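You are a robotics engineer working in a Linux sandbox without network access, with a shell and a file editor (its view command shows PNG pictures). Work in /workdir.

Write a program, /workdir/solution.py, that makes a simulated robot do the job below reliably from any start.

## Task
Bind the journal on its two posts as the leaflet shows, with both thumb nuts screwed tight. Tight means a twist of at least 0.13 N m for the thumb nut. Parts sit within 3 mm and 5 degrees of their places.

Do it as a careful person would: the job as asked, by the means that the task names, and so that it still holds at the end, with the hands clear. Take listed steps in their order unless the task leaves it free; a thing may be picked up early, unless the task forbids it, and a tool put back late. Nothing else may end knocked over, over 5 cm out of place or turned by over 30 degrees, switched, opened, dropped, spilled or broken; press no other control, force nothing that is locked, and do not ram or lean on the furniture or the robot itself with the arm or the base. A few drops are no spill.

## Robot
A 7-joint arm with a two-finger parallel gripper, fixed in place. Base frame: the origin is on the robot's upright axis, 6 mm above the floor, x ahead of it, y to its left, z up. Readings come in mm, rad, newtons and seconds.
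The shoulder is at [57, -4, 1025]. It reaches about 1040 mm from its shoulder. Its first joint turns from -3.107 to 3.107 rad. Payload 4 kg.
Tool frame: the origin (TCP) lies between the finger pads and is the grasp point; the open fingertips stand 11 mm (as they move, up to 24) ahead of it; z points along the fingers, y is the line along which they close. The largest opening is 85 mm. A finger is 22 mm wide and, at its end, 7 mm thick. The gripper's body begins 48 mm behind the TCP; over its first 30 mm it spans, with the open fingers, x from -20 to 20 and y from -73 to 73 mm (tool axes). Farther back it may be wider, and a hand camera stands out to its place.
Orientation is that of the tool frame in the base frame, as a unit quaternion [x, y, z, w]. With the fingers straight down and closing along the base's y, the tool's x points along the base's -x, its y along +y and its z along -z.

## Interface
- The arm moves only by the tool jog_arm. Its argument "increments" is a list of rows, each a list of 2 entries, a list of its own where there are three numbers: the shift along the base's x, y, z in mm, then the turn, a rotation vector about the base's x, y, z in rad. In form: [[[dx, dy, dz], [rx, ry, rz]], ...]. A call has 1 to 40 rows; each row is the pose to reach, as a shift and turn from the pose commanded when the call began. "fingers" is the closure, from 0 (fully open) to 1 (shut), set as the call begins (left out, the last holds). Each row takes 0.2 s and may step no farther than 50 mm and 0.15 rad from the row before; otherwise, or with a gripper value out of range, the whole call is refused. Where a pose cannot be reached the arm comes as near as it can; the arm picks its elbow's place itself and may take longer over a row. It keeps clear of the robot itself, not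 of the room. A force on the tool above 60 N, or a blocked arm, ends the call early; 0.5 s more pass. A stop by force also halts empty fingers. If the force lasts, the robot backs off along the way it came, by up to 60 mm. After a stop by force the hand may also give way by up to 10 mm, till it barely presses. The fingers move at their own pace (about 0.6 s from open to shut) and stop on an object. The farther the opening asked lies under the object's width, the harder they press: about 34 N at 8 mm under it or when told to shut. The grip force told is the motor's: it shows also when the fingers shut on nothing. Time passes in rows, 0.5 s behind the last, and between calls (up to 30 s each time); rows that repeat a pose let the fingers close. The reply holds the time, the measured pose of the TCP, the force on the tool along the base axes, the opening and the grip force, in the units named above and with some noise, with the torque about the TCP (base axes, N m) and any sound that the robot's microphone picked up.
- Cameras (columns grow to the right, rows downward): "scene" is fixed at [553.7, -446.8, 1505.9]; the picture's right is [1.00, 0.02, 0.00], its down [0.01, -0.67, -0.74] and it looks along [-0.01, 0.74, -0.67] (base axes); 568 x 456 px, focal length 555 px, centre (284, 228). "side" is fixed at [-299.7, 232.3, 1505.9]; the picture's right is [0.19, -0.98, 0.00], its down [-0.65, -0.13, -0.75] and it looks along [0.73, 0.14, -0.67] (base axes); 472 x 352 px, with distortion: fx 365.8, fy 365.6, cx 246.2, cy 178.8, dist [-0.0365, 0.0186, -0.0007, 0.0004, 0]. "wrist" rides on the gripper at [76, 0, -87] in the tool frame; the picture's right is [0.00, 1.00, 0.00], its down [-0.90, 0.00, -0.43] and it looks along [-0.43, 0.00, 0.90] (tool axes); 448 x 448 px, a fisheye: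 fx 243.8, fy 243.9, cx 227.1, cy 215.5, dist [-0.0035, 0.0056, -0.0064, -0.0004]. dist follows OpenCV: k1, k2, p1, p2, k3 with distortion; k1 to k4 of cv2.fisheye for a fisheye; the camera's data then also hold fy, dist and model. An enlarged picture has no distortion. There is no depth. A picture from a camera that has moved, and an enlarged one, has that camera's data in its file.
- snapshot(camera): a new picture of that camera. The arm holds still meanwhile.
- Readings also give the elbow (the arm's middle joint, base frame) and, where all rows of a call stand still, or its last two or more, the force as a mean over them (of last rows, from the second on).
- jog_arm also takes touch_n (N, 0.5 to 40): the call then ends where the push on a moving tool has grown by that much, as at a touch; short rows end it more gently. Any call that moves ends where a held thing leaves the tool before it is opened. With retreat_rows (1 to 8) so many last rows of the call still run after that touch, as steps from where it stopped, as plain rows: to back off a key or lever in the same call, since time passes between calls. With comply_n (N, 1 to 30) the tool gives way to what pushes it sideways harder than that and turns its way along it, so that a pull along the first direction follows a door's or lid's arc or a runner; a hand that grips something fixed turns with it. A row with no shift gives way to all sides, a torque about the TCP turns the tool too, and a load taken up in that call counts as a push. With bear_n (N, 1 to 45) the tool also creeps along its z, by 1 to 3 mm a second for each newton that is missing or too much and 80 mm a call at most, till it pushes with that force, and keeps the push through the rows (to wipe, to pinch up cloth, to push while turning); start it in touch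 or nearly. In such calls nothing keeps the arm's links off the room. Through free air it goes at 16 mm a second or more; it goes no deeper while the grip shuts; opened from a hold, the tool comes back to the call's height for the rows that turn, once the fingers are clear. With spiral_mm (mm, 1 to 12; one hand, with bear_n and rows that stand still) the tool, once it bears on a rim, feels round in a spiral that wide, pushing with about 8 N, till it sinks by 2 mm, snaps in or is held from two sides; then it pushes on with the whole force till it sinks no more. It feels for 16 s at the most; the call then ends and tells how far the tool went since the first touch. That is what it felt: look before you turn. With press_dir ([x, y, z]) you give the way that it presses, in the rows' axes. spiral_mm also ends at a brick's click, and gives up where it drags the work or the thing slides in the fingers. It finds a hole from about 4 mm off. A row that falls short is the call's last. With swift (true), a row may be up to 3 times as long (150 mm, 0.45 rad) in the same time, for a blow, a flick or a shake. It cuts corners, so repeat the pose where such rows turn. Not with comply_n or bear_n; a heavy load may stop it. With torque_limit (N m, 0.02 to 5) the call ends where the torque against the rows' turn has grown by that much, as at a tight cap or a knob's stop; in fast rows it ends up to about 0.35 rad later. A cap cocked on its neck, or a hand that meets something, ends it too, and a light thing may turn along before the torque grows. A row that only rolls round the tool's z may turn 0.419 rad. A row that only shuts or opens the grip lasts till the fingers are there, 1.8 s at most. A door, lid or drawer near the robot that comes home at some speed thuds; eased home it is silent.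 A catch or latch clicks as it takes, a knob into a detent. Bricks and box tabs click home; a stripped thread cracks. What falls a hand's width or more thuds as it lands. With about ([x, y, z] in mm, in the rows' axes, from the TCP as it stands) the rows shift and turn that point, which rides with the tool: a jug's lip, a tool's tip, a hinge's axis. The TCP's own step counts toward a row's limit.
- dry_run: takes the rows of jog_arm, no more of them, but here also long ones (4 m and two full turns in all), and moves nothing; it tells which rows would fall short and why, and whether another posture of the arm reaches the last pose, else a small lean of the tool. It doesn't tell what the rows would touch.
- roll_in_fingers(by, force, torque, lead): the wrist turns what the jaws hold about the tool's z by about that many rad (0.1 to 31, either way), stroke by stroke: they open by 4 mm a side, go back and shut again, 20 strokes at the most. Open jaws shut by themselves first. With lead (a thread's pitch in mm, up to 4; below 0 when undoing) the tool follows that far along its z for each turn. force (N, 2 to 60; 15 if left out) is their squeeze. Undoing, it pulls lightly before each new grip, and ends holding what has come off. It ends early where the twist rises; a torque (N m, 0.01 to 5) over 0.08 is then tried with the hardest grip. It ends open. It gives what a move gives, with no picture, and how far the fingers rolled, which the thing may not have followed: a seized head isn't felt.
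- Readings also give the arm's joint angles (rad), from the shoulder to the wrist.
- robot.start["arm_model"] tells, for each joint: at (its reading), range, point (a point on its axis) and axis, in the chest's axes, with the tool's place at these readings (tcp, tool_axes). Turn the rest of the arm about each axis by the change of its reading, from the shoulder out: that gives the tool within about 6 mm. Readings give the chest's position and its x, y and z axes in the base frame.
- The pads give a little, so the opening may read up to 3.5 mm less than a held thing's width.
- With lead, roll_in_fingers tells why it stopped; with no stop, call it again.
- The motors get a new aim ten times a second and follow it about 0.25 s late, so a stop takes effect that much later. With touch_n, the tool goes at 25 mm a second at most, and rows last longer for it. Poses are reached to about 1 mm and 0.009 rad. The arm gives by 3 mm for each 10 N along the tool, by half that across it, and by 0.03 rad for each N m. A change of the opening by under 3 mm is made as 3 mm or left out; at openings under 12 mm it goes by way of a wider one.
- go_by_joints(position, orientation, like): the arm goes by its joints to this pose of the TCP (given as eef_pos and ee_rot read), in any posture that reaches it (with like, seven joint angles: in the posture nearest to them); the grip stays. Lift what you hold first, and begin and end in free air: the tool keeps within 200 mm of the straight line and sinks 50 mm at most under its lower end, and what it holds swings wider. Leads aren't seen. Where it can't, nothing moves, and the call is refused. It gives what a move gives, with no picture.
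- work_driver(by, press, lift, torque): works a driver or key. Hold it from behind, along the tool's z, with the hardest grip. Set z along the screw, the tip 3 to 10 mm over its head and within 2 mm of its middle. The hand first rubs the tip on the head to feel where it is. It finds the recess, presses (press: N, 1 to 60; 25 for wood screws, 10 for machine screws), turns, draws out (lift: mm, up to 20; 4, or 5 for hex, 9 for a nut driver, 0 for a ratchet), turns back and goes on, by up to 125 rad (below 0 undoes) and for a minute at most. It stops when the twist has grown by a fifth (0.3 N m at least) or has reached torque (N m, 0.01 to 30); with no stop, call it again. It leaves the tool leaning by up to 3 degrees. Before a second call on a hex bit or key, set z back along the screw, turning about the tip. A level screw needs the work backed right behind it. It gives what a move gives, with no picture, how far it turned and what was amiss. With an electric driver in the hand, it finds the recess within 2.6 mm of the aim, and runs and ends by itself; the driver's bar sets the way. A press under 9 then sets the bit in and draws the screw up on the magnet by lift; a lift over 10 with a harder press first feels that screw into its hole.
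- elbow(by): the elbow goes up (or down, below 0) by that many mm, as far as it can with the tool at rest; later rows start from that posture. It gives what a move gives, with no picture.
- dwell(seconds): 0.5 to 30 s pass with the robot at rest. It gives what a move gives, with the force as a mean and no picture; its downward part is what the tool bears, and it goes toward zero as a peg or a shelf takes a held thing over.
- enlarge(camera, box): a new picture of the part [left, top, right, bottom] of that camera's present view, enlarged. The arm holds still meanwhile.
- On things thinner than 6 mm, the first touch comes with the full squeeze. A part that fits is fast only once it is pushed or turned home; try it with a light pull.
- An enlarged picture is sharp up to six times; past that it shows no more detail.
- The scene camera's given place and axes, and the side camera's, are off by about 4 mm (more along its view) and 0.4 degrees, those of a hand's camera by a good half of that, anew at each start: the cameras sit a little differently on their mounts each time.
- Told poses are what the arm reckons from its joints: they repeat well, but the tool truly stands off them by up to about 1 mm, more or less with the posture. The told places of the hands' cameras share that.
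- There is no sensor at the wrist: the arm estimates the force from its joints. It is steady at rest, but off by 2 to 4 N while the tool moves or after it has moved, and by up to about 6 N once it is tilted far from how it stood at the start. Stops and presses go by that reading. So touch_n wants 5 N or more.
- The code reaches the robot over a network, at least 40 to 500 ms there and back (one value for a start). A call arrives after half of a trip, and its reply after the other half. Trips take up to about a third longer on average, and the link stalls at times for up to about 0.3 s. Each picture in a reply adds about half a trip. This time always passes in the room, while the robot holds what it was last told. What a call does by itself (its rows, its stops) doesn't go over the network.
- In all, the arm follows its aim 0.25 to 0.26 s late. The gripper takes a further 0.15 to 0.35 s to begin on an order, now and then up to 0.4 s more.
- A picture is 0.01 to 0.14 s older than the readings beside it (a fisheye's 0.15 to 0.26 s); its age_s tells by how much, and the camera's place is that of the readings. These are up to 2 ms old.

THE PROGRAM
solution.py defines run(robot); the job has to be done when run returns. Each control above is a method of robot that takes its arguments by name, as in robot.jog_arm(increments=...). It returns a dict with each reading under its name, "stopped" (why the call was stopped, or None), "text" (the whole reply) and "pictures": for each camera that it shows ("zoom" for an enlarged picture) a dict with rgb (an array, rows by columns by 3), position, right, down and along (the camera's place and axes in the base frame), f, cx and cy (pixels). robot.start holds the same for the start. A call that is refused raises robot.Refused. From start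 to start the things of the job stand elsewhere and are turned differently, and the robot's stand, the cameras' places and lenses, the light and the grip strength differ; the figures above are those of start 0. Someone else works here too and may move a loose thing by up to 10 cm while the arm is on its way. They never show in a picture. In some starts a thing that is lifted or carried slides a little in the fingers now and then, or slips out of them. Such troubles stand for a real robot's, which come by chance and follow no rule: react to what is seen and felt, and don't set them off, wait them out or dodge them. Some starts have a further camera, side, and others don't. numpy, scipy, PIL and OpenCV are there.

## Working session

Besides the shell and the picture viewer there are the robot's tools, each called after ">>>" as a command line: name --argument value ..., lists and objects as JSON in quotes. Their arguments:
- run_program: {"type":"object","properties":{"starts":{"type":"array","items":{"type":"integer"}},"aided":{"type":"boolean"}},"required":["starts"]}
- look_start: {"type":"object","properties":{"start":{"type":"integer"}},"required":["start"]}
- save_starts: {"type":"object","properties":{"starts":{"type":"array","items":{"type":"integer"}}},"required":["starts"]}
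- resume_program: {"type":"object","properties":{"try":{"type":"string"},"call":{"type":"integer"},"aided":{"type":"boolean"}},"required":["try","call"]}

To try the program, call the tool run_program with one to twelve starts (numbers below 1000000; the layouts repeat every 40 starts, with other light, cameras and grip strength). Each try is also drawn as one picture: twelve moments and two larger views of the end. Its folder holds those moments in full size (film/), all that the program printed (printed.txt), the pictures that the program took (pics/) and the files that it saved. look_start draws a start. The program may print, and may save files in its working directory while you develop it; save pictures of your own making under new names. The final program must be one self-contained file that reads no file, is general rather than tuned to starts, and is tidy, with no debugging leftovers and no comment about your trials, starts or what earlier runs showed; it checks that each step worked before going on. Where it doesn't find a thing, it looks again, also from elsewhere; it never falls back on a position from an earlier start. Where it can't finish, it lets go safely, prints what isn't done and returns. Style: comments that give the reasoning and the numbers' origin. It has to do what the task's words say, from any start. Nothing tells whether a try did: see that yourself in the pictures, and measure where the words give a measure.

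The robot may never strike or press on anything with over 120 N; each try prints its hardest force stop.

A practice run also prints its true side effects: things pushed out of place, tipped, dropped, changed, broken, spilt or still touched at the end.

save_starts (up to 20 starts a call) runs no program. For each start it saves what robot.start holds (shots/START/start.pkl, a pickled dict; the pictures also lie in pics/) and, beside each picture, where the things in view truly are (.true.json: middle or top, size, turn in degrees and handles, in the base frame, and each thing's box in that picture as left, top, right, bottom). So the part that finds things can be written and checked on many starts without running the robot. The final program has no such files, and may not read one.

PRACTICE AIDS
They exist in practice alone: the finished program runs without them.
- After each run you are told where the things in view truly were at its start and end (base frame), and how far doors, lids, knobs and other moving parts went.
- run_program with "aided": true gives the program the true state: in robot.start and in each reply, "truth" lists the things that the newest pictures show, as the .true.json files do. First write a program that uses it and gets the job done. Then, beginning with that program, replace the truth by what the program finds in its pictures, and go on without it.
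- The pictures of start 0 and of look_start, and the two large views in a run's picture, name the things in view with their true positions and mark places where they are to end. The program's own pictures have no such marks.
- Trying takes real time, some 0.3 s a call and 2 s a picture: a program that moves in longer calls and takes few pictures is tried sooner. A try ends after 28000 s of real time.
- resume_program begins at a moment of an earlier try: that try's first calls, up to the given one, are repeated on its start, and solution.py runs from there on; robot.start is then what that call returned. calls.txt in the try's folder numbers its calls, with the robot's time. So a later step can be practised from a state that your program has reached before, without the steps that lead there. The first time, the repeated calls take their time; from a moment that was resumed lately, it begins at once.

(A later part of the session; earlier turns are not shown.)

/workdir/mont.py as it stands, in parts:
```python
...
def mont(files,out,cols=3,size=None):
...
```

```bash
cd /workdir && ls && wc -l src/* dev/* && cat src/a_head.py src/b_parts.py
```

```text
dev
mont.py
pics
runs
shots
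solution.py
src
start0
  117 src/a_head.py
   81 src/b_parts.py
  204 src/c_vision.py
   35 src/d_find.py
  134 src/e_arm.py
   47 dev/ba.py
   25 dev/e1.py
   22 dev/e2.py
   23 dev/e3.py
   35 dev/e4.py
    9 dev/log.py
   33 dev/meas.py
   23 dev/meas2.py
   20 dev/meas3.py
   29 dev/x0.py
  837 total
"""Bind the chunky journal on its two posts and screw both thumb nuts tight.

The leaflet's steps: teal, brown, yellow, pink and blue page, each followed by a spacer bead on
either post, then the front cover and the two nuts.

Everything is found with the wrist camera, by fitting the parts' edges to enlarged pictures. Each
part is looked at just before it is gripped, measured again in the fingers together with the post
tips, lowered with a force guard and checked where it lies. A part that can't be gripped square (too
far away, or lying on its side) is first set down upright on a free spot.

Units are mm, rad and N. A pose is a 4 x 4 matrix. The board frame has its origin on the board's top
in the middle of the jig, x from the posts to the pages' free edge, y towards the leaflet.
"""
import itertools
from dataclasses import dataclass

import cv2
import numpy as np
from scipy.optimize import least_squares
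from scipy.spatial.transform import Rotation

DEG = np.pi / 180
X, Y, Z = np.eye(3)


class Setback(Exception):
    """A step didn't work, but the job can go on after a new look."""


class GiveUp(Exception):
    """The job can't be finished."""


# ---------------------------------------------------------------------------------------- geometry

def pose_of(position=(0, 0, 0), rotation=np.eye(3)):
    pose = np.eye(4)
    pose[:3, :3], pose[:3, 3] = rotation, position
    return pose


def turn(vector):
    return Rotation.from_rotvec(vector).as_matrix()


def turn_vector(rotation):
    return Rotation.from_matrix(rotation).as_rotvec()


def inverse(pose):
    return pose_of(-pose[:3, :3].T @ pose[:3, 3], pose[:3, :3].T)


def apply(pose, points):
    return np.asarray(points) @ pose[:3, :3].T + pose[:3, 3]


def shifted(pose, by):
    """The pose moved along the axes that it is given in."""
    return pose_of(by) @ pose


def nudged(pose, step):
    """The pose moved along (step[:3]) and turned about (step[3:]) its own axes."""
    return pose @ pose_of(step[:3], turn(step[3:]))


def unit(vectors):
    vectors = np.asarray(vectors, float)
    return vectors / np.maximum(np.linalg.norm(vectors, axis=-1, keepdims=True), 1e-12)


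def wrap(angle):
    return (angle + np.pi) % (2 * np.pi) - np.pi


def angle_between(a, b):
    return float(np.arccos(np.clip(unit(a) @ unit(b), -1, 1)))


def swing(a, b):
    """The smallest turn, as a vector, that takes direction a to direction b."""
    return unit(np.cross(a, b)) * angle_between(a, b)


def heading(rotation):
    return float(np.arctan2(rotation[1, 0], rotation[0, 0]))


def level(pose):
    """The pose with its z axis set upright."""
    return pose_of(pose[:3, 3], turn(swing(pose[:3, 2], Z)) @ pose[:3, :3])


def fingers_down(yaw=0.0, lean=(0, 0, 0)):
    """Tool axes with the fingers down, turned about the vertical and then leant by a turn vector."""
    return turn(lean) @ turn(Z * yaw) @ np.diag([-1.0, 1.0, -1.0])


def yaw_and_lean(rotation):
    """The inverse of fingers_down."""
    lean = swing(-Z, rotation[:, 2])
    return heading(turn(-lean) @ rotation @ np.diag([-1.0, 1.0, -1.0])), lean


def rectangle(x0, x1, y0, y1):
    return np.array([[x0, y0], [x1, y0], [x1, y1], [x0, y1]], float)


def polygon(radius, corners, centre=(0, 0), phase=0.0):
    angles = phase + np.arange(corners) * 2 * np.pi / corners
    return np.c_[np.cos(angles), np.sin(angles)] * radius + centre


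def at_height(outline, z):
    return np.c_[outline, np.full(len(outline), float(z))]


# ----------------------------------------------------------------- the parts and the hand, as sizes
# All sizes were measured in rectified wrist pictures, good to about 0.3 mm.

BOARD = rectangle(-375, 375, -157.5, 157.5)
TABLE_Z = -18.0                                   # the board is this thick
JIG, JIG_HEIGHT = rectangle(-56.5, 56.5, -74, 74), 10.0
SHEET, SHEET_THICKNESS = rectangle(-47.5, 47.5, -65, 65), 3.0    # pages and covers alike
PRINT = rectangle(-23.5, 47.5, -65, 65)           # the coloured part, beside the spine strip
PANEL = rectangle(-23.5, 42.75, -60.25, 60.25)    # the orange paper inside the back cover
PANEL_Z = 3.3
HOLES, HOLE_RADIUS = np.array([[-35.5, -42.0], [-35.5, 42.0]]), 3.2
POST_HEIGHT, POST_RADIUS, TIP_RADIUS = 82.0, 2.5, 1.5            # the tip is chamfered to a flat
ORNAMENT_X = 11.5                                 # each page's ornament is the only thing to grip
RING_HEIGHT = 10.0                                # beads and nuts alike


@dataclass(frozen=True, eq=False)
class Page:
    """A kind of page. Its frame: the middle of the upper face, z up, x away from the holes."""
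    name: str
    hue: float            # of the print, in degrees, with the board taken as grey
    ornament: np.ndarray  # outline
    height: float         # of the ornament
    grips: tuple          # directions in which the fingers can close on it, in degrees from x


@dataclass(frozen=True)
class Ring:
    """A bead or a nut. Its frame: the middle, z along the bore."""
    name: str
    radius: float
    bore: float           # radius


def _block(length, width):
    return rectangle(ORNAMENT_X - length / 2, ORNAMENT_X + length / 2, -width / 2, width / 2)


_ANY_WAY = tuple(range(0, 180, 15))
PAGES = (  # in the leaflet's order
    Page("teal page", 176, polygon(19.0, 32, (ORNAMENT_X, 0)), 10, _ANY_WAY),
    Page("brown page", 12, _block(25, 50), 10, (0, 90)),
    Page("yellow page", 42, _block(34, 34), 10, (0, 90)),
    Page("pink page", 332, polygon(22.0, 6, (ORNAMENT_X, 0), 30 * DEG), 10, (0, 60, 120)),
    Page("blue page", 218, polygon(17.7, 32, (ORNAMENT_X, 0)), 10, _ANY_WAY),
    Page("front cover", 105, _block(50, 28), 9, (0, 90)),
)
BEAD = Ring("spacer bead", 8.75, 3.0)
NUT = Ring("thumb nut", 10.4, 3.0)

CAMERA_MOUNT = pose_of([75.7, 0.1, -87.3],        # as drawn; the true one is calibrated at each start
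                       turn(Y * -25.5 * DEG) @ np.array([[0.0, -1, 0], [1, 0, 0], [0, 0, 1]]))
STROKE = 85.0                                     # the widest opening
PAD_HALF_WIDTH = 11.0
PALM_Z = -48.0


def fingertip_z(opening):
    """The fingers swing on 57 mm links, so their tips advance from 11 to 24 mm as they close."""
    return 11 + 0.96 * (np.sqrt(57.15 ** 2 - (opening / 2 - 4.95) ** 2) - 43.1)


def hand_boxes(opening):
    """The hand as boxes (low corner, high corner) in the tool frame; the first four are the fingers."""
    half, tip = opening / 2, fingertip_z(opening)
    one_side = [((-11, half, tip - 37), (11, half + 7.5, tip)),             # pad
                ((-9, half + 7, tip - 37), (9, half + 14, tip - 5)),        # the finger's back
                ((-15, half - 3, tip - 55), (15, half + 34, tip - 32)),     # knuckle
                ((-18, 5, -95), (18, 73, tip - 55))]                        # links
    boxes = []
    for (x0, y0, z0), (x1, y1, z1) in one_side:
        boxes += [((x0, y0, z0), (x1, y1, z1)), ((x0, -y1, z0), (x1, -y0, z1))]
    boxes += [((-20, -38, -100), (20, 38, PALM_Z)),                         # palm
              ((-54, -16, -121), (-30, 16, -80)),                           # plug
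              ((-38, -38, -200), (38, 38, -98)),                            # body
              ((-48, -48, -350), (48, 48, -200)),                           # wrist
              ((37, -49, -168), (78, 49, -130)),                            # the arm's own camera
              ((38, -15, -122), (98, 15, -79))]                             # hand camera
    return np.array(boxes, float)
```

```bash
cd /workdir && cat src/c_vision.py src/d_find.py
```

```text
# ------------------------------------------------------------------------------ pictures and edges

class View:
    """An enlarged (hence distortion-free) wrist picture, with the camera's calibrated pose."""

    def __init__(self, picture, correction, opening):
        axes = np.array([picture["right"], picture["down"], picture["along"]]).T
        self.told = pose_of(picture["position"], Rotation.from_matrix(axes).as_matrix())
        self.pose = self.told @ correction
        self.tool = self.told @ inverse(CAMERA_MOUNT)
        self.opening = opening
        self.f = float(picture["f"])
        self.centre = np.array([picture["cx"], picture["cy"]]) - 0.5  # told from the pixel's corner
        self.rgb = np.asarray(picture["rgb"], np.float32)
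        self._blurred = {0: self.rgb}
        self._fields = {}

    @property
    def eye(self):
        return self.pose[:3, 3]

    def project(self, points):
        local = (np.asarray(points) - self.eye) @ self.pose[:3, :3]
        return local[..., :2] / np.maximum(local[..., 2:], 1e-6) * self.f + self.centre

    def pixel_size(self, point):
        return float((np.asarray(point) - self.eye) @ self.pose[:3, 2]) / self.f

    def onto_plane(self, pixels, point, normal=Z):
        flat = (np.asarray(pixels, float) - self.centre) / self.f
        rays = np.concatenate([flat, np.ones_like(flat[..., :1])], -1) @ self.pose[:3, :3].T
        return self.eye + rays * (((point - self.eye) @ normal) / (rays @ normal))[..., None]

    def shows(self, points, border=3):
        """Which points are inside the picture and not behind the fingers or the palm."""
        pixels = self.project(points)
        inside = ((pixels > border) & (pixels < np.array(self.rgb.shape[1::-1]) - 1 - border)).all(-1)
        to_tool = inverse(self.tool)
        eye = apply(to_tool, self.eye)
        rays = apply(to_tool, points) - eye + 1e-9
        for box in hand_boxes(self.opening)[:9]:
            a, b = (box[0] - 0.4 - eye) / rays, (box[1] + 0.4 - eye) / rays
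            enter, leave = np.minimum(a, b).max(-1), np.maximum(a, b).min(-1)
            inside &= ~((enter < leave) & (enter < 1) & (leave > 0))
        return inside

    def blurred(self, sigma):
        key = round(sigma * 2) / 2
        if key not in self._blurred:
            self._blurred[key] = cv2.GaussianBlur(self.rgb, (0, 0), key)
        return self._blurred[key]

    def colours(self, pixels, sigma=0):
        return sample(self.blurred(sigma), pixels)

    def edge_field(self, sigma):
        """Per pixel, an edge's doubled direction as a vector, of length 1 for any clear edge."""
        key = max(1.0, round(sigma * 2) / 2)
        if key not in self._fields:
            image = np.log(self.blurred(key) + 15)  # ratios, so that shade doesn't matter
            gx, gy = (cv2.Sobel(image, -1, *d, scale=key / 8) for d in ((1, 0), (0, 1)))
            field = np.dstack([(gx * gx - gy * gy).sum(2), 2 * (gx * gy).sum(2)])
            size = np.linalg.norm(field, axis=2, keepdims=True) + 1e-9
            self._fields[key] = field / size * np.sqrt(size) / (np.sqrt(size) + 0.06)
        return self._fields[key]

    def from_above(self, frame, xs, ys):
        """The picture laid onto the frame's xy plane (rows follow ys), and where it is valid."""
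        points = apply(frame, np.dstack([*np.meshgrid(xs, ys), np.zeros((len(ys), len(xs)))]))
        shrink = abs(xs[1] - xs[0]) / self.pixel_size(points[len(ys) // 2, len(xs) // 2])
        return self.colours(self.project(points), 0.4 * shrink if shrink > 1.3 else 0), self.shows(points)


def sample(image, pixels):
    """The image's values at fractional pixels, for any shape of array."""
    flat = np.asarray(pixels, np.float32).reshape(-1, 2)
    rows = -(-len(flat) // 1024)
    grid = np.resize(flat, (rows, 1024, 2))
    values = cv2.remap(image, grid, None, cv2.INTER_LINEAR, borderMode=cv2.BORDER_REPLICATE)
    return values.reshape(rows * 1024, -1)[:len(flat)].reshape(*np.shape(pixels)[:-1], -1)


# An edge model is a function that, given the camera's place in the thing's own frame, returns the
# edges in sight as rows [point, direction, darker]. Where darker is 1 the picture has to get darker
# to the right of the direction (seen from above); that tells a rim from the foot of its wall.

def outline_edges(outline, z, spacing, darker=0.0):
    """Points along an anticlockwise outline (clockwise for a hole), clear of its corners."""
    rows = []
    for a, b in zip(outline, np.roll(outline, -1, 0)):
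        count = max(1, round(np.linalg.norm(b - a) / spacing))
        for share in (np.arange(count) + 0.5) / count:
            rows.append([*(a + share * (b - a)), z, *unit(b - a), 0, darker])
    return np.array(rows)


def circle_edges(centre, radius, count, darker=0.0):
    """Points on a level circle; a negative radius makes it a hole."""
    out = at_height(polygon(1, count), 0)
    return np.c_[centre + out * abs(radius), np.cross(Z, out) * np.sign(radius), np.full(count, darker)]


def wall_in_sight(edges, eye):
    """Sine of the angle under which the wall below each point of a rim is seen."""
    return (np.cross(edges[:, 3:6], Z) * unit(eye - edges[:, :3])).sum(1)


def with_shaded_wall(edges, eye):
    return np.c_[edges[:, :6], wall_in_sight(edges, eye) > 0.05]


def edge_pixels(view, model, pose):
    """The model's visible edge points in the picture: rows, pixels and normals to the right."""
    rows = model(apply(inverse(pose), view.eye))
    rows = rows[view.shows(apply(pose, rows[:, :3]))]
    pixels = view.project(apply(pose, rows[:, :3]))
    along = unit(view.project(apply(pose, rows[:, :3] + 0.1 * rows[:, 3:6])) - pixels)
    return rows, pixels, np.c_[-along[:, 1], along[:, 0]]


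def seek_edges(view, pixels, normals, darker, reach):
    """Distance in pixels from each point to the best edge across it, and that edge's contrast."""
    step = max(0.5, reach / 8)
    offsets = np.arange(-np.ceil(reach / step) - 2, np.ceil(reach / step) + 3) * step
    along = np.c_[normals[:, 1], -normals[:, 0]]
    grid = (pixels[:, None, None] + offsets[:, None, None] * normals[:, None, None]
            + np.arange(-2, 3)[:, None] * max(1, step) * along[:, None, None])
    profile = view.colours(grid, max(0.5, 0.7 * step)).mean(2)  # the mean along it calms the texture
    slope = profile[:, 2:] - profile[:, :-2]
    strength = np.linalg.norm(slope, axis=2)
    strength[(slope.sum(2) > 0) & (darker[:, None] > 0)] = 0
    left, mid, right = strength[:, :-2], strength[:, 1:-1], strength[:, 2:]
    offsets = offsets[2:-2]
    merit = mid * ((mid >= left) & (mid > right)) * np.exp(-(offsets / reach) ** 2)
    at = np.arange(len(pixels)), merit.argmax(1)
    curve = np.minimum(left[at] - 2 * mid[at] + right[at], -1e-6)
    distance = offsets[at[1]] + step * np.clip(0.5 * (left[at] - right[at]) / curve, -0.5, 0.5)
    contrast = mid[at] / (profile[:, 2:-2][at].mean(1) + 20) * (merit[at] > 0)
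    return distance, contrast


FREE = np.array([30, 30, 30, 1, 1, 1.0])  # how far each of a pose's six numbers may be off its guess


def fit_edges(views, model, guess, reaches, slack=FREE):
    """The pose that lays the model's edges on the pictures' edges, sought within ever shorter
    reaches (mm). Robust weights let hidden or wrongly matched stretches drop out."""
    step = np.zeros(6)
    probes = np.diag([0.01, 0.01, 0.01, 1e-4, 1e-4, 1e-4])
    for reach in reaches:
        matches = []
        for view in views:
            rows, pixels, normals = edge_pixels(view, model, nudged(guess, step))
            if len(rows):
                size = view.pixel_size(guess[:3, 3])
                distance, contrast = seek_edges(view, pixels, normals, rows[:, 6], max(1.5, reach / size))
                matches.append((view, rows[:, :3], pixels + distance[:, None] * normals,
                                normals * size, np.clip(contrast / 0.15, 0, 1) ** 2))
        if not matches:
            break

        def misfit(trial):
            pose = nudged(guess, trial)
            return np.concatenate([((view.project(apply(pose, points)) - found) * normals).sum(1)
                                   for view, points, found, normals, _ in matches])

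        trust = np.concatenate([match[4] for match in matches])
        error = misfit(step)
        slopes = np.array([(misfit(step + probe) - error) / probe.sum() for probe in probes]).T
        change = np.zeros(6)
        for scale in (reach, reach / 2, reach / 3, reach / 4, reach / 4):
            weight = trust / (1 + ((error + slopes @ change) / scale) ** 2) ** 2 / 0.3 ** 2
            change = -np.linalg.solve(slopes.T @ (slopes * weight[:, None]) + np.diag(slack ** -2.0),
                                      slopes.T @ (error * weight) + step / slack ** 2)
        step = step + change
    return nudged(guess, step)


def edge_support(view, model, pose, tolerance=0.3):
    """The share of the model's edges in sight that the picture bears out (0 if few are in sight)."""
    rows, pixels, normals = edge_pixels(view, model, pose)
    if len(rows) < 0.3 * len(model(apply(inverse(pose), view.eye))):
        return 0.0
    tolerance = max(0.8, tolerance / view.pixel_size(pose[:3, 3]))
    distance, contrast = seek_edges(view, pixels, normals, rows[:, 6], 4 * tolerance)
    return float(np.mean((np.abs(distance) < tolerance) * np.clip(contrast / 0.06, 0, 1)))


def slide_model(view, model, pose, reach, normal=Z, blur=0.4):
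    """Slide the model over the picture by up to reach, in the plane with that normal, to where its
    edges agree best. Returns the agreement (-1 to 1) and the pose."""
    rows, pixels, normals = edge_pixels(view, model, pose)
    if len(rows) < 12:
        return -1.0, pose
    size = view.pixel_size(pose[:3, 3])
    sigma = max(1.0, blur / size)
    steps = np.arange(-round(reach / size / sigma), round(reach / size / sigma) + 1) * sigma
    shifts = np.dstack(np.meshgrid(steps, steps)).reshape(-1, 2)
    doubled = np.c_[normals[:, 0] ** 2 - normals[:, 1] ** 2, 2 * normals[:, 0] * normals[:, 1]]
    scores = (sample(view.edge_field(sigma), pixels + shifts[:, None]) * doubled).sum(2).mean(1)
    place = view.onto_plane(view.project(pose[:3, 3]) + shifts[scores.argmax()], pose[:3, 3], normal)
    return float(scores.max()), pose_of(place, pose[:3, :3])


# ------------------------------------------------------------------------------ finding the things

def panel_model(_eye):
    return outline_edges(PANEL, PANEL_Z, 3, darker=1)


def jig_model(eye):
    return with_shaded_wall(outline_edges(JIG, JIG_HEIGHT, 4), eye)


def fill(shape, outline, value, origin, cell, into=None):
    """An image (rows along y) with the outline filled in."""
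    into = np.zeros(shape, np.float32) if into is None else into
    cv2.fillPoly(into, [np.round((outline - origin) / cell * 16).astype(np.int32)], value, shift=4)
    return into


def find_jig(view, centre):
    """The board's rough pose: a light frame round an orange panel on dark green, on grey."""
    cell, origin = 3.0, np.array([-69.0, -87.0])
    template = np.full((59, 47, 3), 110, np.float32)
    for outline, colour in ((JIG, (215, 170, 140)), (SHEET, (45, 60, 45)), (PANEL, (210, 135, 75))):
        fill(None, outline, colour, origin, cell, template)
    steps = np.arange(-480, 481, cell)
    best = 0.0, None
    for yaw in np.arange(0, 360, 6) * DEG:
        frame = pose_of(centre, turn(Z * yaw))
        image, valid = view.from_above(frame, steps, steps)
        image[~valid] = 110
        _, score, _, corner = cv2.minMaxLoc(cv2.matchTemplate(image, template, cv2.TM_CCOEFF_NORMED))
        if score > best[0]:
            best = score, frame @ pose_of([*(steps[list(corner)] - origin), 0])
    return best
```

```bash
cd /workdir && cat src/e_arm.py dev/log.py dev/e4.py
```

```text
# ----------------------------------------------------------------------------------------- the arm

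class Arm:
    """Moves, grip and pictures, in absolute poses."""

    def __init__(self, robot):
        self.robot = robot
        self.correction = np.eye(4)  # from the camera's told pose to its true one
        self.fisheye = robot.start["pictures"]["wrist"]
        model = robot.start["arm_model"]
        points = np.array(model["point"])
        self.shoulder = np.array([*points[0, :2], points[1, 2]]) + robot.start["chest position"]
        self.upper_arm = np.linalg.norm(points[3] - points[1])
        self.forearm = np.linalg.norm(points[5] - points[3])
        self.hand = np.linalg.norm(model["tcp"] - points[5])
        self.read(robot.start)
        self.aim = self.pose.copy()

    def read(self, reply):
        self.pose = pose_of(reply["eef_pos"], Rotation.from_quat(reply["ee_rot"]).as_matrix())
        self.joints = np.array(reply["joint angles"])
        self.opening = float(reply["opening"])
        self.force = np.array(reply.get("mean force", reply["contact_force"]))
        return reply

    def outwards(self, point):
        return unit((point - self.shoulder) * [1, 1, 0])

    def posture(self, pose):
        """Joint angles for a tool pose with the elbow straight up; None if that is out of reach or
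        near a joint's end or a singularity."""
        wrist = pose[:3, 3] - self.hand * pose[:3, 2] - self.shoulder
        span, a, b = np.linalg.norm(wrist), self.upper_arm, self.forearm
        bend = np.arccos(np.clip((span ** 2 - a * a - b * b) / (2 * a * b), -1, 1))
        swivel = np.arctan2(wrist[1], wrist[0])
        lift = np.arccos(wrist[2] / span) - np.arctan2(b * np.sin(bend), a + b * np.cos(bend))
        rest = (turn(Z * swivel) @ turn(Y * (lift + bend))).T @ pose[:3, :3]
        twist, nod = -np.arctan2(rest[1, 2], rest[0, 2]), np.arccos(np.clip(rest[2, 2], -1, 1))
        if not (0.3 < bend < 2.45 and 0.3 < nod < 1.95 and abs(twist) < 1.5):
            return None
        return np.array([swivel, lift, 0, bend, twist, nod, wrap(np.pi - np.arctan2(rest[2, 1], -rest[2, 0]))])

    def strain(self, pose):
        """A cost for choosing between poses: roll to get there, and nearness to the joints' ends."""
        joints = self.posture(pose)
        if joints is None:
            return np.inf
        return (2 * abs(joints[6] - self.joints[6]) + 150 * max(0, abs(joints[6]) - 2.85)
                + 25 * max(0, 0.55 - joints[3]) + 40 * max(0, joints[3] - 2.3) + 3 * abs(joints[4]))

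    def way_to(self, goal):
        """The tool's pose on the straight way to the goal, as a function of the share done. The tool
        rolls in the direction that keeps the last joint, which can't go all round, off its ends."""
        start = self.aim
        (yaw, lean), (end_yaw, end_lean) = yaw_and_lean(start[:3, :3]), yaw_and_lean(goal[:3, :3])
        roll = wrap(end_yaw - yaw)
        joints = self.posture(goal)
        if joints is not None:
            # With the fingers down, the last joint's angle is the yaw less the first joint's.
            ends_at = self.joints[6] + roll - (joints[0] - self.joints[0])
            roll += 2 * np.pi * round((joints[6] - ends_at) / (2 * np.pi))
        return lambda share: pose_of(start[:3, 3] + share * (goal[:3, 3] - start[:3, 3]),
                                     fingers_down(yaw + share * roll, lean + share * (end_lean - lean)))

    def jog(self, poses, **options):
        """One call through these poses. Rows count from the pose last commanded, which the arm
        rounds to 0.8 mm and 0.009 rad; so that aim is kept, and only held to within half such a
        step of the readings."""
        rows = [[(pose[:3, 3] - self.aim[:3, 3]).tolist(),
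                 turn_vector(pose[:3, :3] @ self.aim[:3, :3].T).tolist()] for pose in poses]
        reply = self.read(self.robot.jog_arm(increments=rows, **options))
        off = poses[-1][:3, 3] - self.pose[:3, 3]
        off_turn = turn_vector(poses[-1][:3, :3] @ self.pose[:3, :3].T)
        short = np.linalg.norm(off) > 3 or np.linalg.norm(off_turn) > 0.03
        if reply["stopped"] or short:
            self.aim = self.pose.copy()
            return False
        self.aim = pose_of(self.pose[:3, 3] + np.clip(off, -0.55, 0.55),
                           turn(np.clip(off_turn, -0.007, 0.007)) @ self.pose[:3, :3])
        return True

    def follow(self, poses, pace, **options):
        """Go along densely given poses at pace mm (or 0.12 rad) a row. False if the arm stopped."""
        poses = [self.aim, *poses]
        lengths = [max(np.linalg.norm(b[:3, 3] - a[:3, 3]) / pace,
                       np.linalg.norm(turn_vector(b[:3, :3] @ a[:3, :3].T)) / 0.12, 1e-6)
                   for a, b in zip(poses, poses[1:])]
        done = np.r_[0, np.cumsum(lengths)]
        rows = []
        for mark in np.linspace(0, done[-1], int(np.ceil(done[-1])) + 1)[1:]:
            i = min(np.searchsorted(done, mark) - 1, len(lengths) - 1)
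            a, b, share = poses[i], poses[i + 1], (mark - done[i]) / lengths[i]
            rows.append(pose_of(a[:3, 3] + share * (b[:3, 3] - a[:3, 3]),
                                turn(share * turn_vector(b[:3, :3] @ a[:3, :3].T)) @ a[:3, :3]))
        rows.append(rows[-1])  # lets the arm settle before a picture
        # 24 rows turn by less than half a turn, where a rotation vector would flip.
        return all(self.jog(rows[i:i + 24], **options) for i in range(0, len(rows), 24))

    def move(self, goal, pace=30, **options):
        return self.follow([goal], pace, **options)

    def set_opening(self, opening):
        closure = float(np.clip(1 - opening / STROKE, 0, 1))
        self.jog([self.aim] * 5, fingers=closure)

    def raise_elbow(self):
        """Jogging lets the elbow drift sideways, which uses up the wrist's range. For free air only."""
        joints = self.posture(self.aim)
        if joints is None or abs(self.joints[2]) < 0.3 or abs(joints[6] - self.joints[6]) > 1:
            return
        try:
            self.read(self.robot.go_by_joints(position=self.aim[:3, 3].tolist(), like=joints.tolist(),
                                              orientation=Rotation.from_matrix(self.aim[:3, :3]).as_quat().tolist()))
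        except self.robot.Refused:
            pass

    def picture(self, points):
        """An enlargement that takes in these points, as far as they are in the camera's field."""
        local = apply(inverse(self.pose @ CAMERA_MOUNT @ self.correction), points)
        off_axis = np.arctan2(np.hypot(local[:, 0], local[:, 1]), local[:, 2])
        lens = self.fisheye
        pixels = unit(local[:, :2]) * lens["f"] * off_axis[:, None] + [lens["cx"], lens["cy"]]
        size = np.array(lens["rgb"].shape[1::-1])
        low, high = np.clip(pixels.min(0), 0, size), np.clip(pixels.max(0), 0, size)
        half = np.maximum((high - low) / 2, size / 14)  # past six times it gets no sharper
        middle = np.clip((low + high) / 2, half, size - half)
        box = [int(round(value)) for value in (*(middle - half), *(middle + half))]
        reply = self.robot.enlarge(camera="wrist", box=box)
        return View(reply["pictures"]["zoom"], self.correction, self.opening)

    def picture_round(self, point, radius):
        return self.picture(point + at_height(polygon(radius, 12), 0))


# ---- development only: keep every view
import pickle as _pk, time as _tm
LOG=[]; TAG=['']
_vi=View.__init__
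def _init(self,picture,correction,opening):
    _vi(self,picture,correction,opening); LOG.append(dict(picture=picture,correction=correction.copy(),opening=opening,tag=TAG[0]))
View.__init__=_init
def save_log(**kw): _pk.dump(dict(log=LOG,**kw),open('log.pkl','wb'))
def run(robot):
    np.set_printoptions(precision=3,suppress=True,linewidth=200)
    arm=Arm(robot)
    sc=robot.start['pictures']['scene']
    aim=sc['position']+sc['along']*(755-sc['position'][2])/sc['along'][2]
    out=arm.outwards(aim); az=np.arctan2(out[1],out[0])
    def travel(goal):
        w=arm.way_to(goal); ok=arm.follow([w(s) for s in np.linspace(0,1,30)[1:]],40)
        if not ok: print('SHORT',goal[:3,3],arm.joints,arm.posture(goal))
    p=arm.shoulder+out*460; p[2]=1140
    travel(pose_of(p,fingers_down(az+np.pi))); arm.raise_elbow()
    c=arm.shoulder+out*500; c[2]=760
    TAG[0]='first'; v=arm.picture_round(c,420)
    sc_,B=find_jig(v,c); print('jig',sc_,B[:3,3],heading(B)/DEG)
    B=shifted(B,[0,0,-5])
    TAG[0]='jig0'; v=arm.picture_round(B[:3,3],110)
    both=lambda eye: np.r_[panel_model(eye),jig_model(eye)]
    B=fit_edges([v],both,B,(5,3,2,1),np.array([30,30,30,1e-4,1e-4,1])); print(B[:3,3],heading(B)/DEG,edge_support(v,both,B))
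    TAG[0]='calib'
    down=fingers_down(np.pi*1.5)
    for roll,lean in ((0,(0,0,0)),(0,(.4,0,0)),(-1.7,(0,.4,0)),(-1.7,(0,-.4,0)),(1.7,(-.3,0,0)),(1.7,(.3,.3,0))):
        R=B[:3,:3]@fingers_down(np.pi*1.5+roll,lean)
        travel(pose_of(apply(B,[5,0,0])-R@[35,0,135 if any(lean) else 125]-Z*-12*any(lean),R))
        arm.picture(apply(B,at_height(JIG*1.12,0)))
    TAG[0]='over'
    R=B[:3,:3]@fingers_down(np.pi*1.5)
    travel(pose_of(apply(B,[0,-50,380]),R)); arm.raise_elbow()
    arm.picture(apply(B,at_height(outline_edges(rectangle(-480,480,-240,260),0,100)[:,:2],0)))
    TAG[0]='tile'
    for x,y in itertools.product((-330,-110,110,330),(-100,110)):
        arm.picture(apply(B,at_height(rectangle(x-125,x+125,y-120,y+120),0)))
    TAG[0]='page'
    for t in robot.start['truth']:
        if 'bead' not in t['name']: arm.picture_round(np.array(t['centre']),95)
    save_log(B=B,truth=robot.start['truth'])
```

View /workdir/start0/pics/000_scene.png

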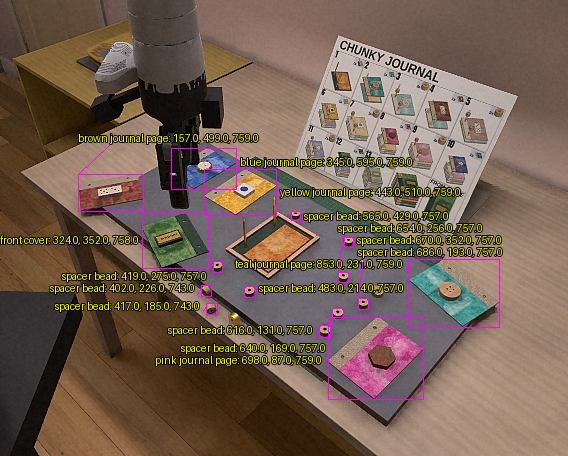

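```bash
cd /workdir && cat mont.py && ls runs/010_start0 && python3 -c "
import pickle,cv2,mont,numpy as np
d=pickle.load(open('runs/010_start0/log.pkl','rb'))
print([l['tag'] for l in d['log']])
print(d['truth'][0])
ims=[np.ascontiguousarray(l['picture']['rgb'][...,::-1]) for l in d['log']]
print([i.shape for i in ims])
mont.mont(ims[:12],'/tmp/a.png',4,400)
mont.mont(ims[12:],'/tmp/b.png',4,400)
"
```

```text
import cv2, numpy as np, sys
def mont(files,out,cols=3,size=None):
    ims=[cv2.imread(f) if isinstance(f,str) else f for f in files]
    if size is None: size=(max(i.shape[1] for i in ims),max(i.shape[0] for i in ims))
    o=[]
    for i in ims:
        s=min(size[0]/i.shape[1],size[1]/i.shape[0])
        if s!=1: i=cv2.resize(i,None,fx=s,fy=s,interpolation=cv2.INTER_CUBIC if s>1 else cv2.INTER_AREA)
        c=np.zeros((size[1],size[0],3),np.uint8); h=min(i.shape[0],size[1]); w=min(i.shape[1],size[0]); c[:h,:w]=i[:h,:w]; o.append(c)
    while len(o)%cols: o.append(np.zeros_like(o[0]))
    cv2.imwrite(out,np.vstack([np.hstack(o[i:i+cols]) for i in range(0,len(o),cols)]))
if __name__=='__main__':
    mont(sys.argv[3:],sys.argv[1],int(sys.argv[2]))
calls.txt
film
film.png
log.pkl
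pics
printed.txt
solution.py
['first', 'jig0', 'calib', 'calib', 'calib', 'calib', 'calib', 'calib', 'over', 'tile', 'tile', 'tile', 'tile', 'tile', 'tile', 'tile', 'tile', 'page', 'page', 'page', 'page', 'page', 'page']
{'name': 'teal journal page', 'centre': [853.0, 231.0, 759.0], 'size': [95.0, 130.0, 13.0], 'yaw': -144.0, 'tilt': 0, 'foot_top_z': [752.0, 765.0]}
[(448, 448, 3), (448, 448, 3), (448, 448, 3), (448, 448, 3), (448, 448, 3), (448, 448, 3), (448, 448, 3), (448, 448, 3), (448, 448, 3), (448, 448, 3), (448, 448, 3), (448, 448, 3), (448, 448, 3), (448, 448, 3), (448, 448, 3), (448, 448, 3), (448, 448, 3), (448, 448, 3), (448, 448, 3), (448, 448, 3), (448, 448, 3), (448, 448, 3), (448, 448, 3)]Traceback (most recent call last):
  File "<string>", line 8, in <module>
    mont.mont(ims[:12],'/tmp/a.png',4,400)
    ~~~~~~~~~^^^^^^^^^^^^^^^^^^^^^^^^^^^^^
  File "/workdir/mont.py", line 7, in mont
    s=min(size[0]/i.shape[1],size[1]/i.shape[0])
          ~~~~^^^
TypeError: 'int' object is not subscriptable
```

```bash
cd /workdir && sed -i 's/^    o=\[\]$/    if isinstance(size,int): size=(size,size)\n    o=[]/' mont.py && python3 -c "
import pickle,cv2,mont,numpy as np
d=pickle.load(open('runs/010_start0/log.pkl','rb'))
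ims=[np.ascontiguousarray(l['picture']['rgb'][...,::-1]) for l in d['log']]
mont.mont(ims[:12],'/tmp/a.png',4,400)
mont.mont(ims[12:],'/tmp/b.png',4,400)
"
```

```text
(no output)
```

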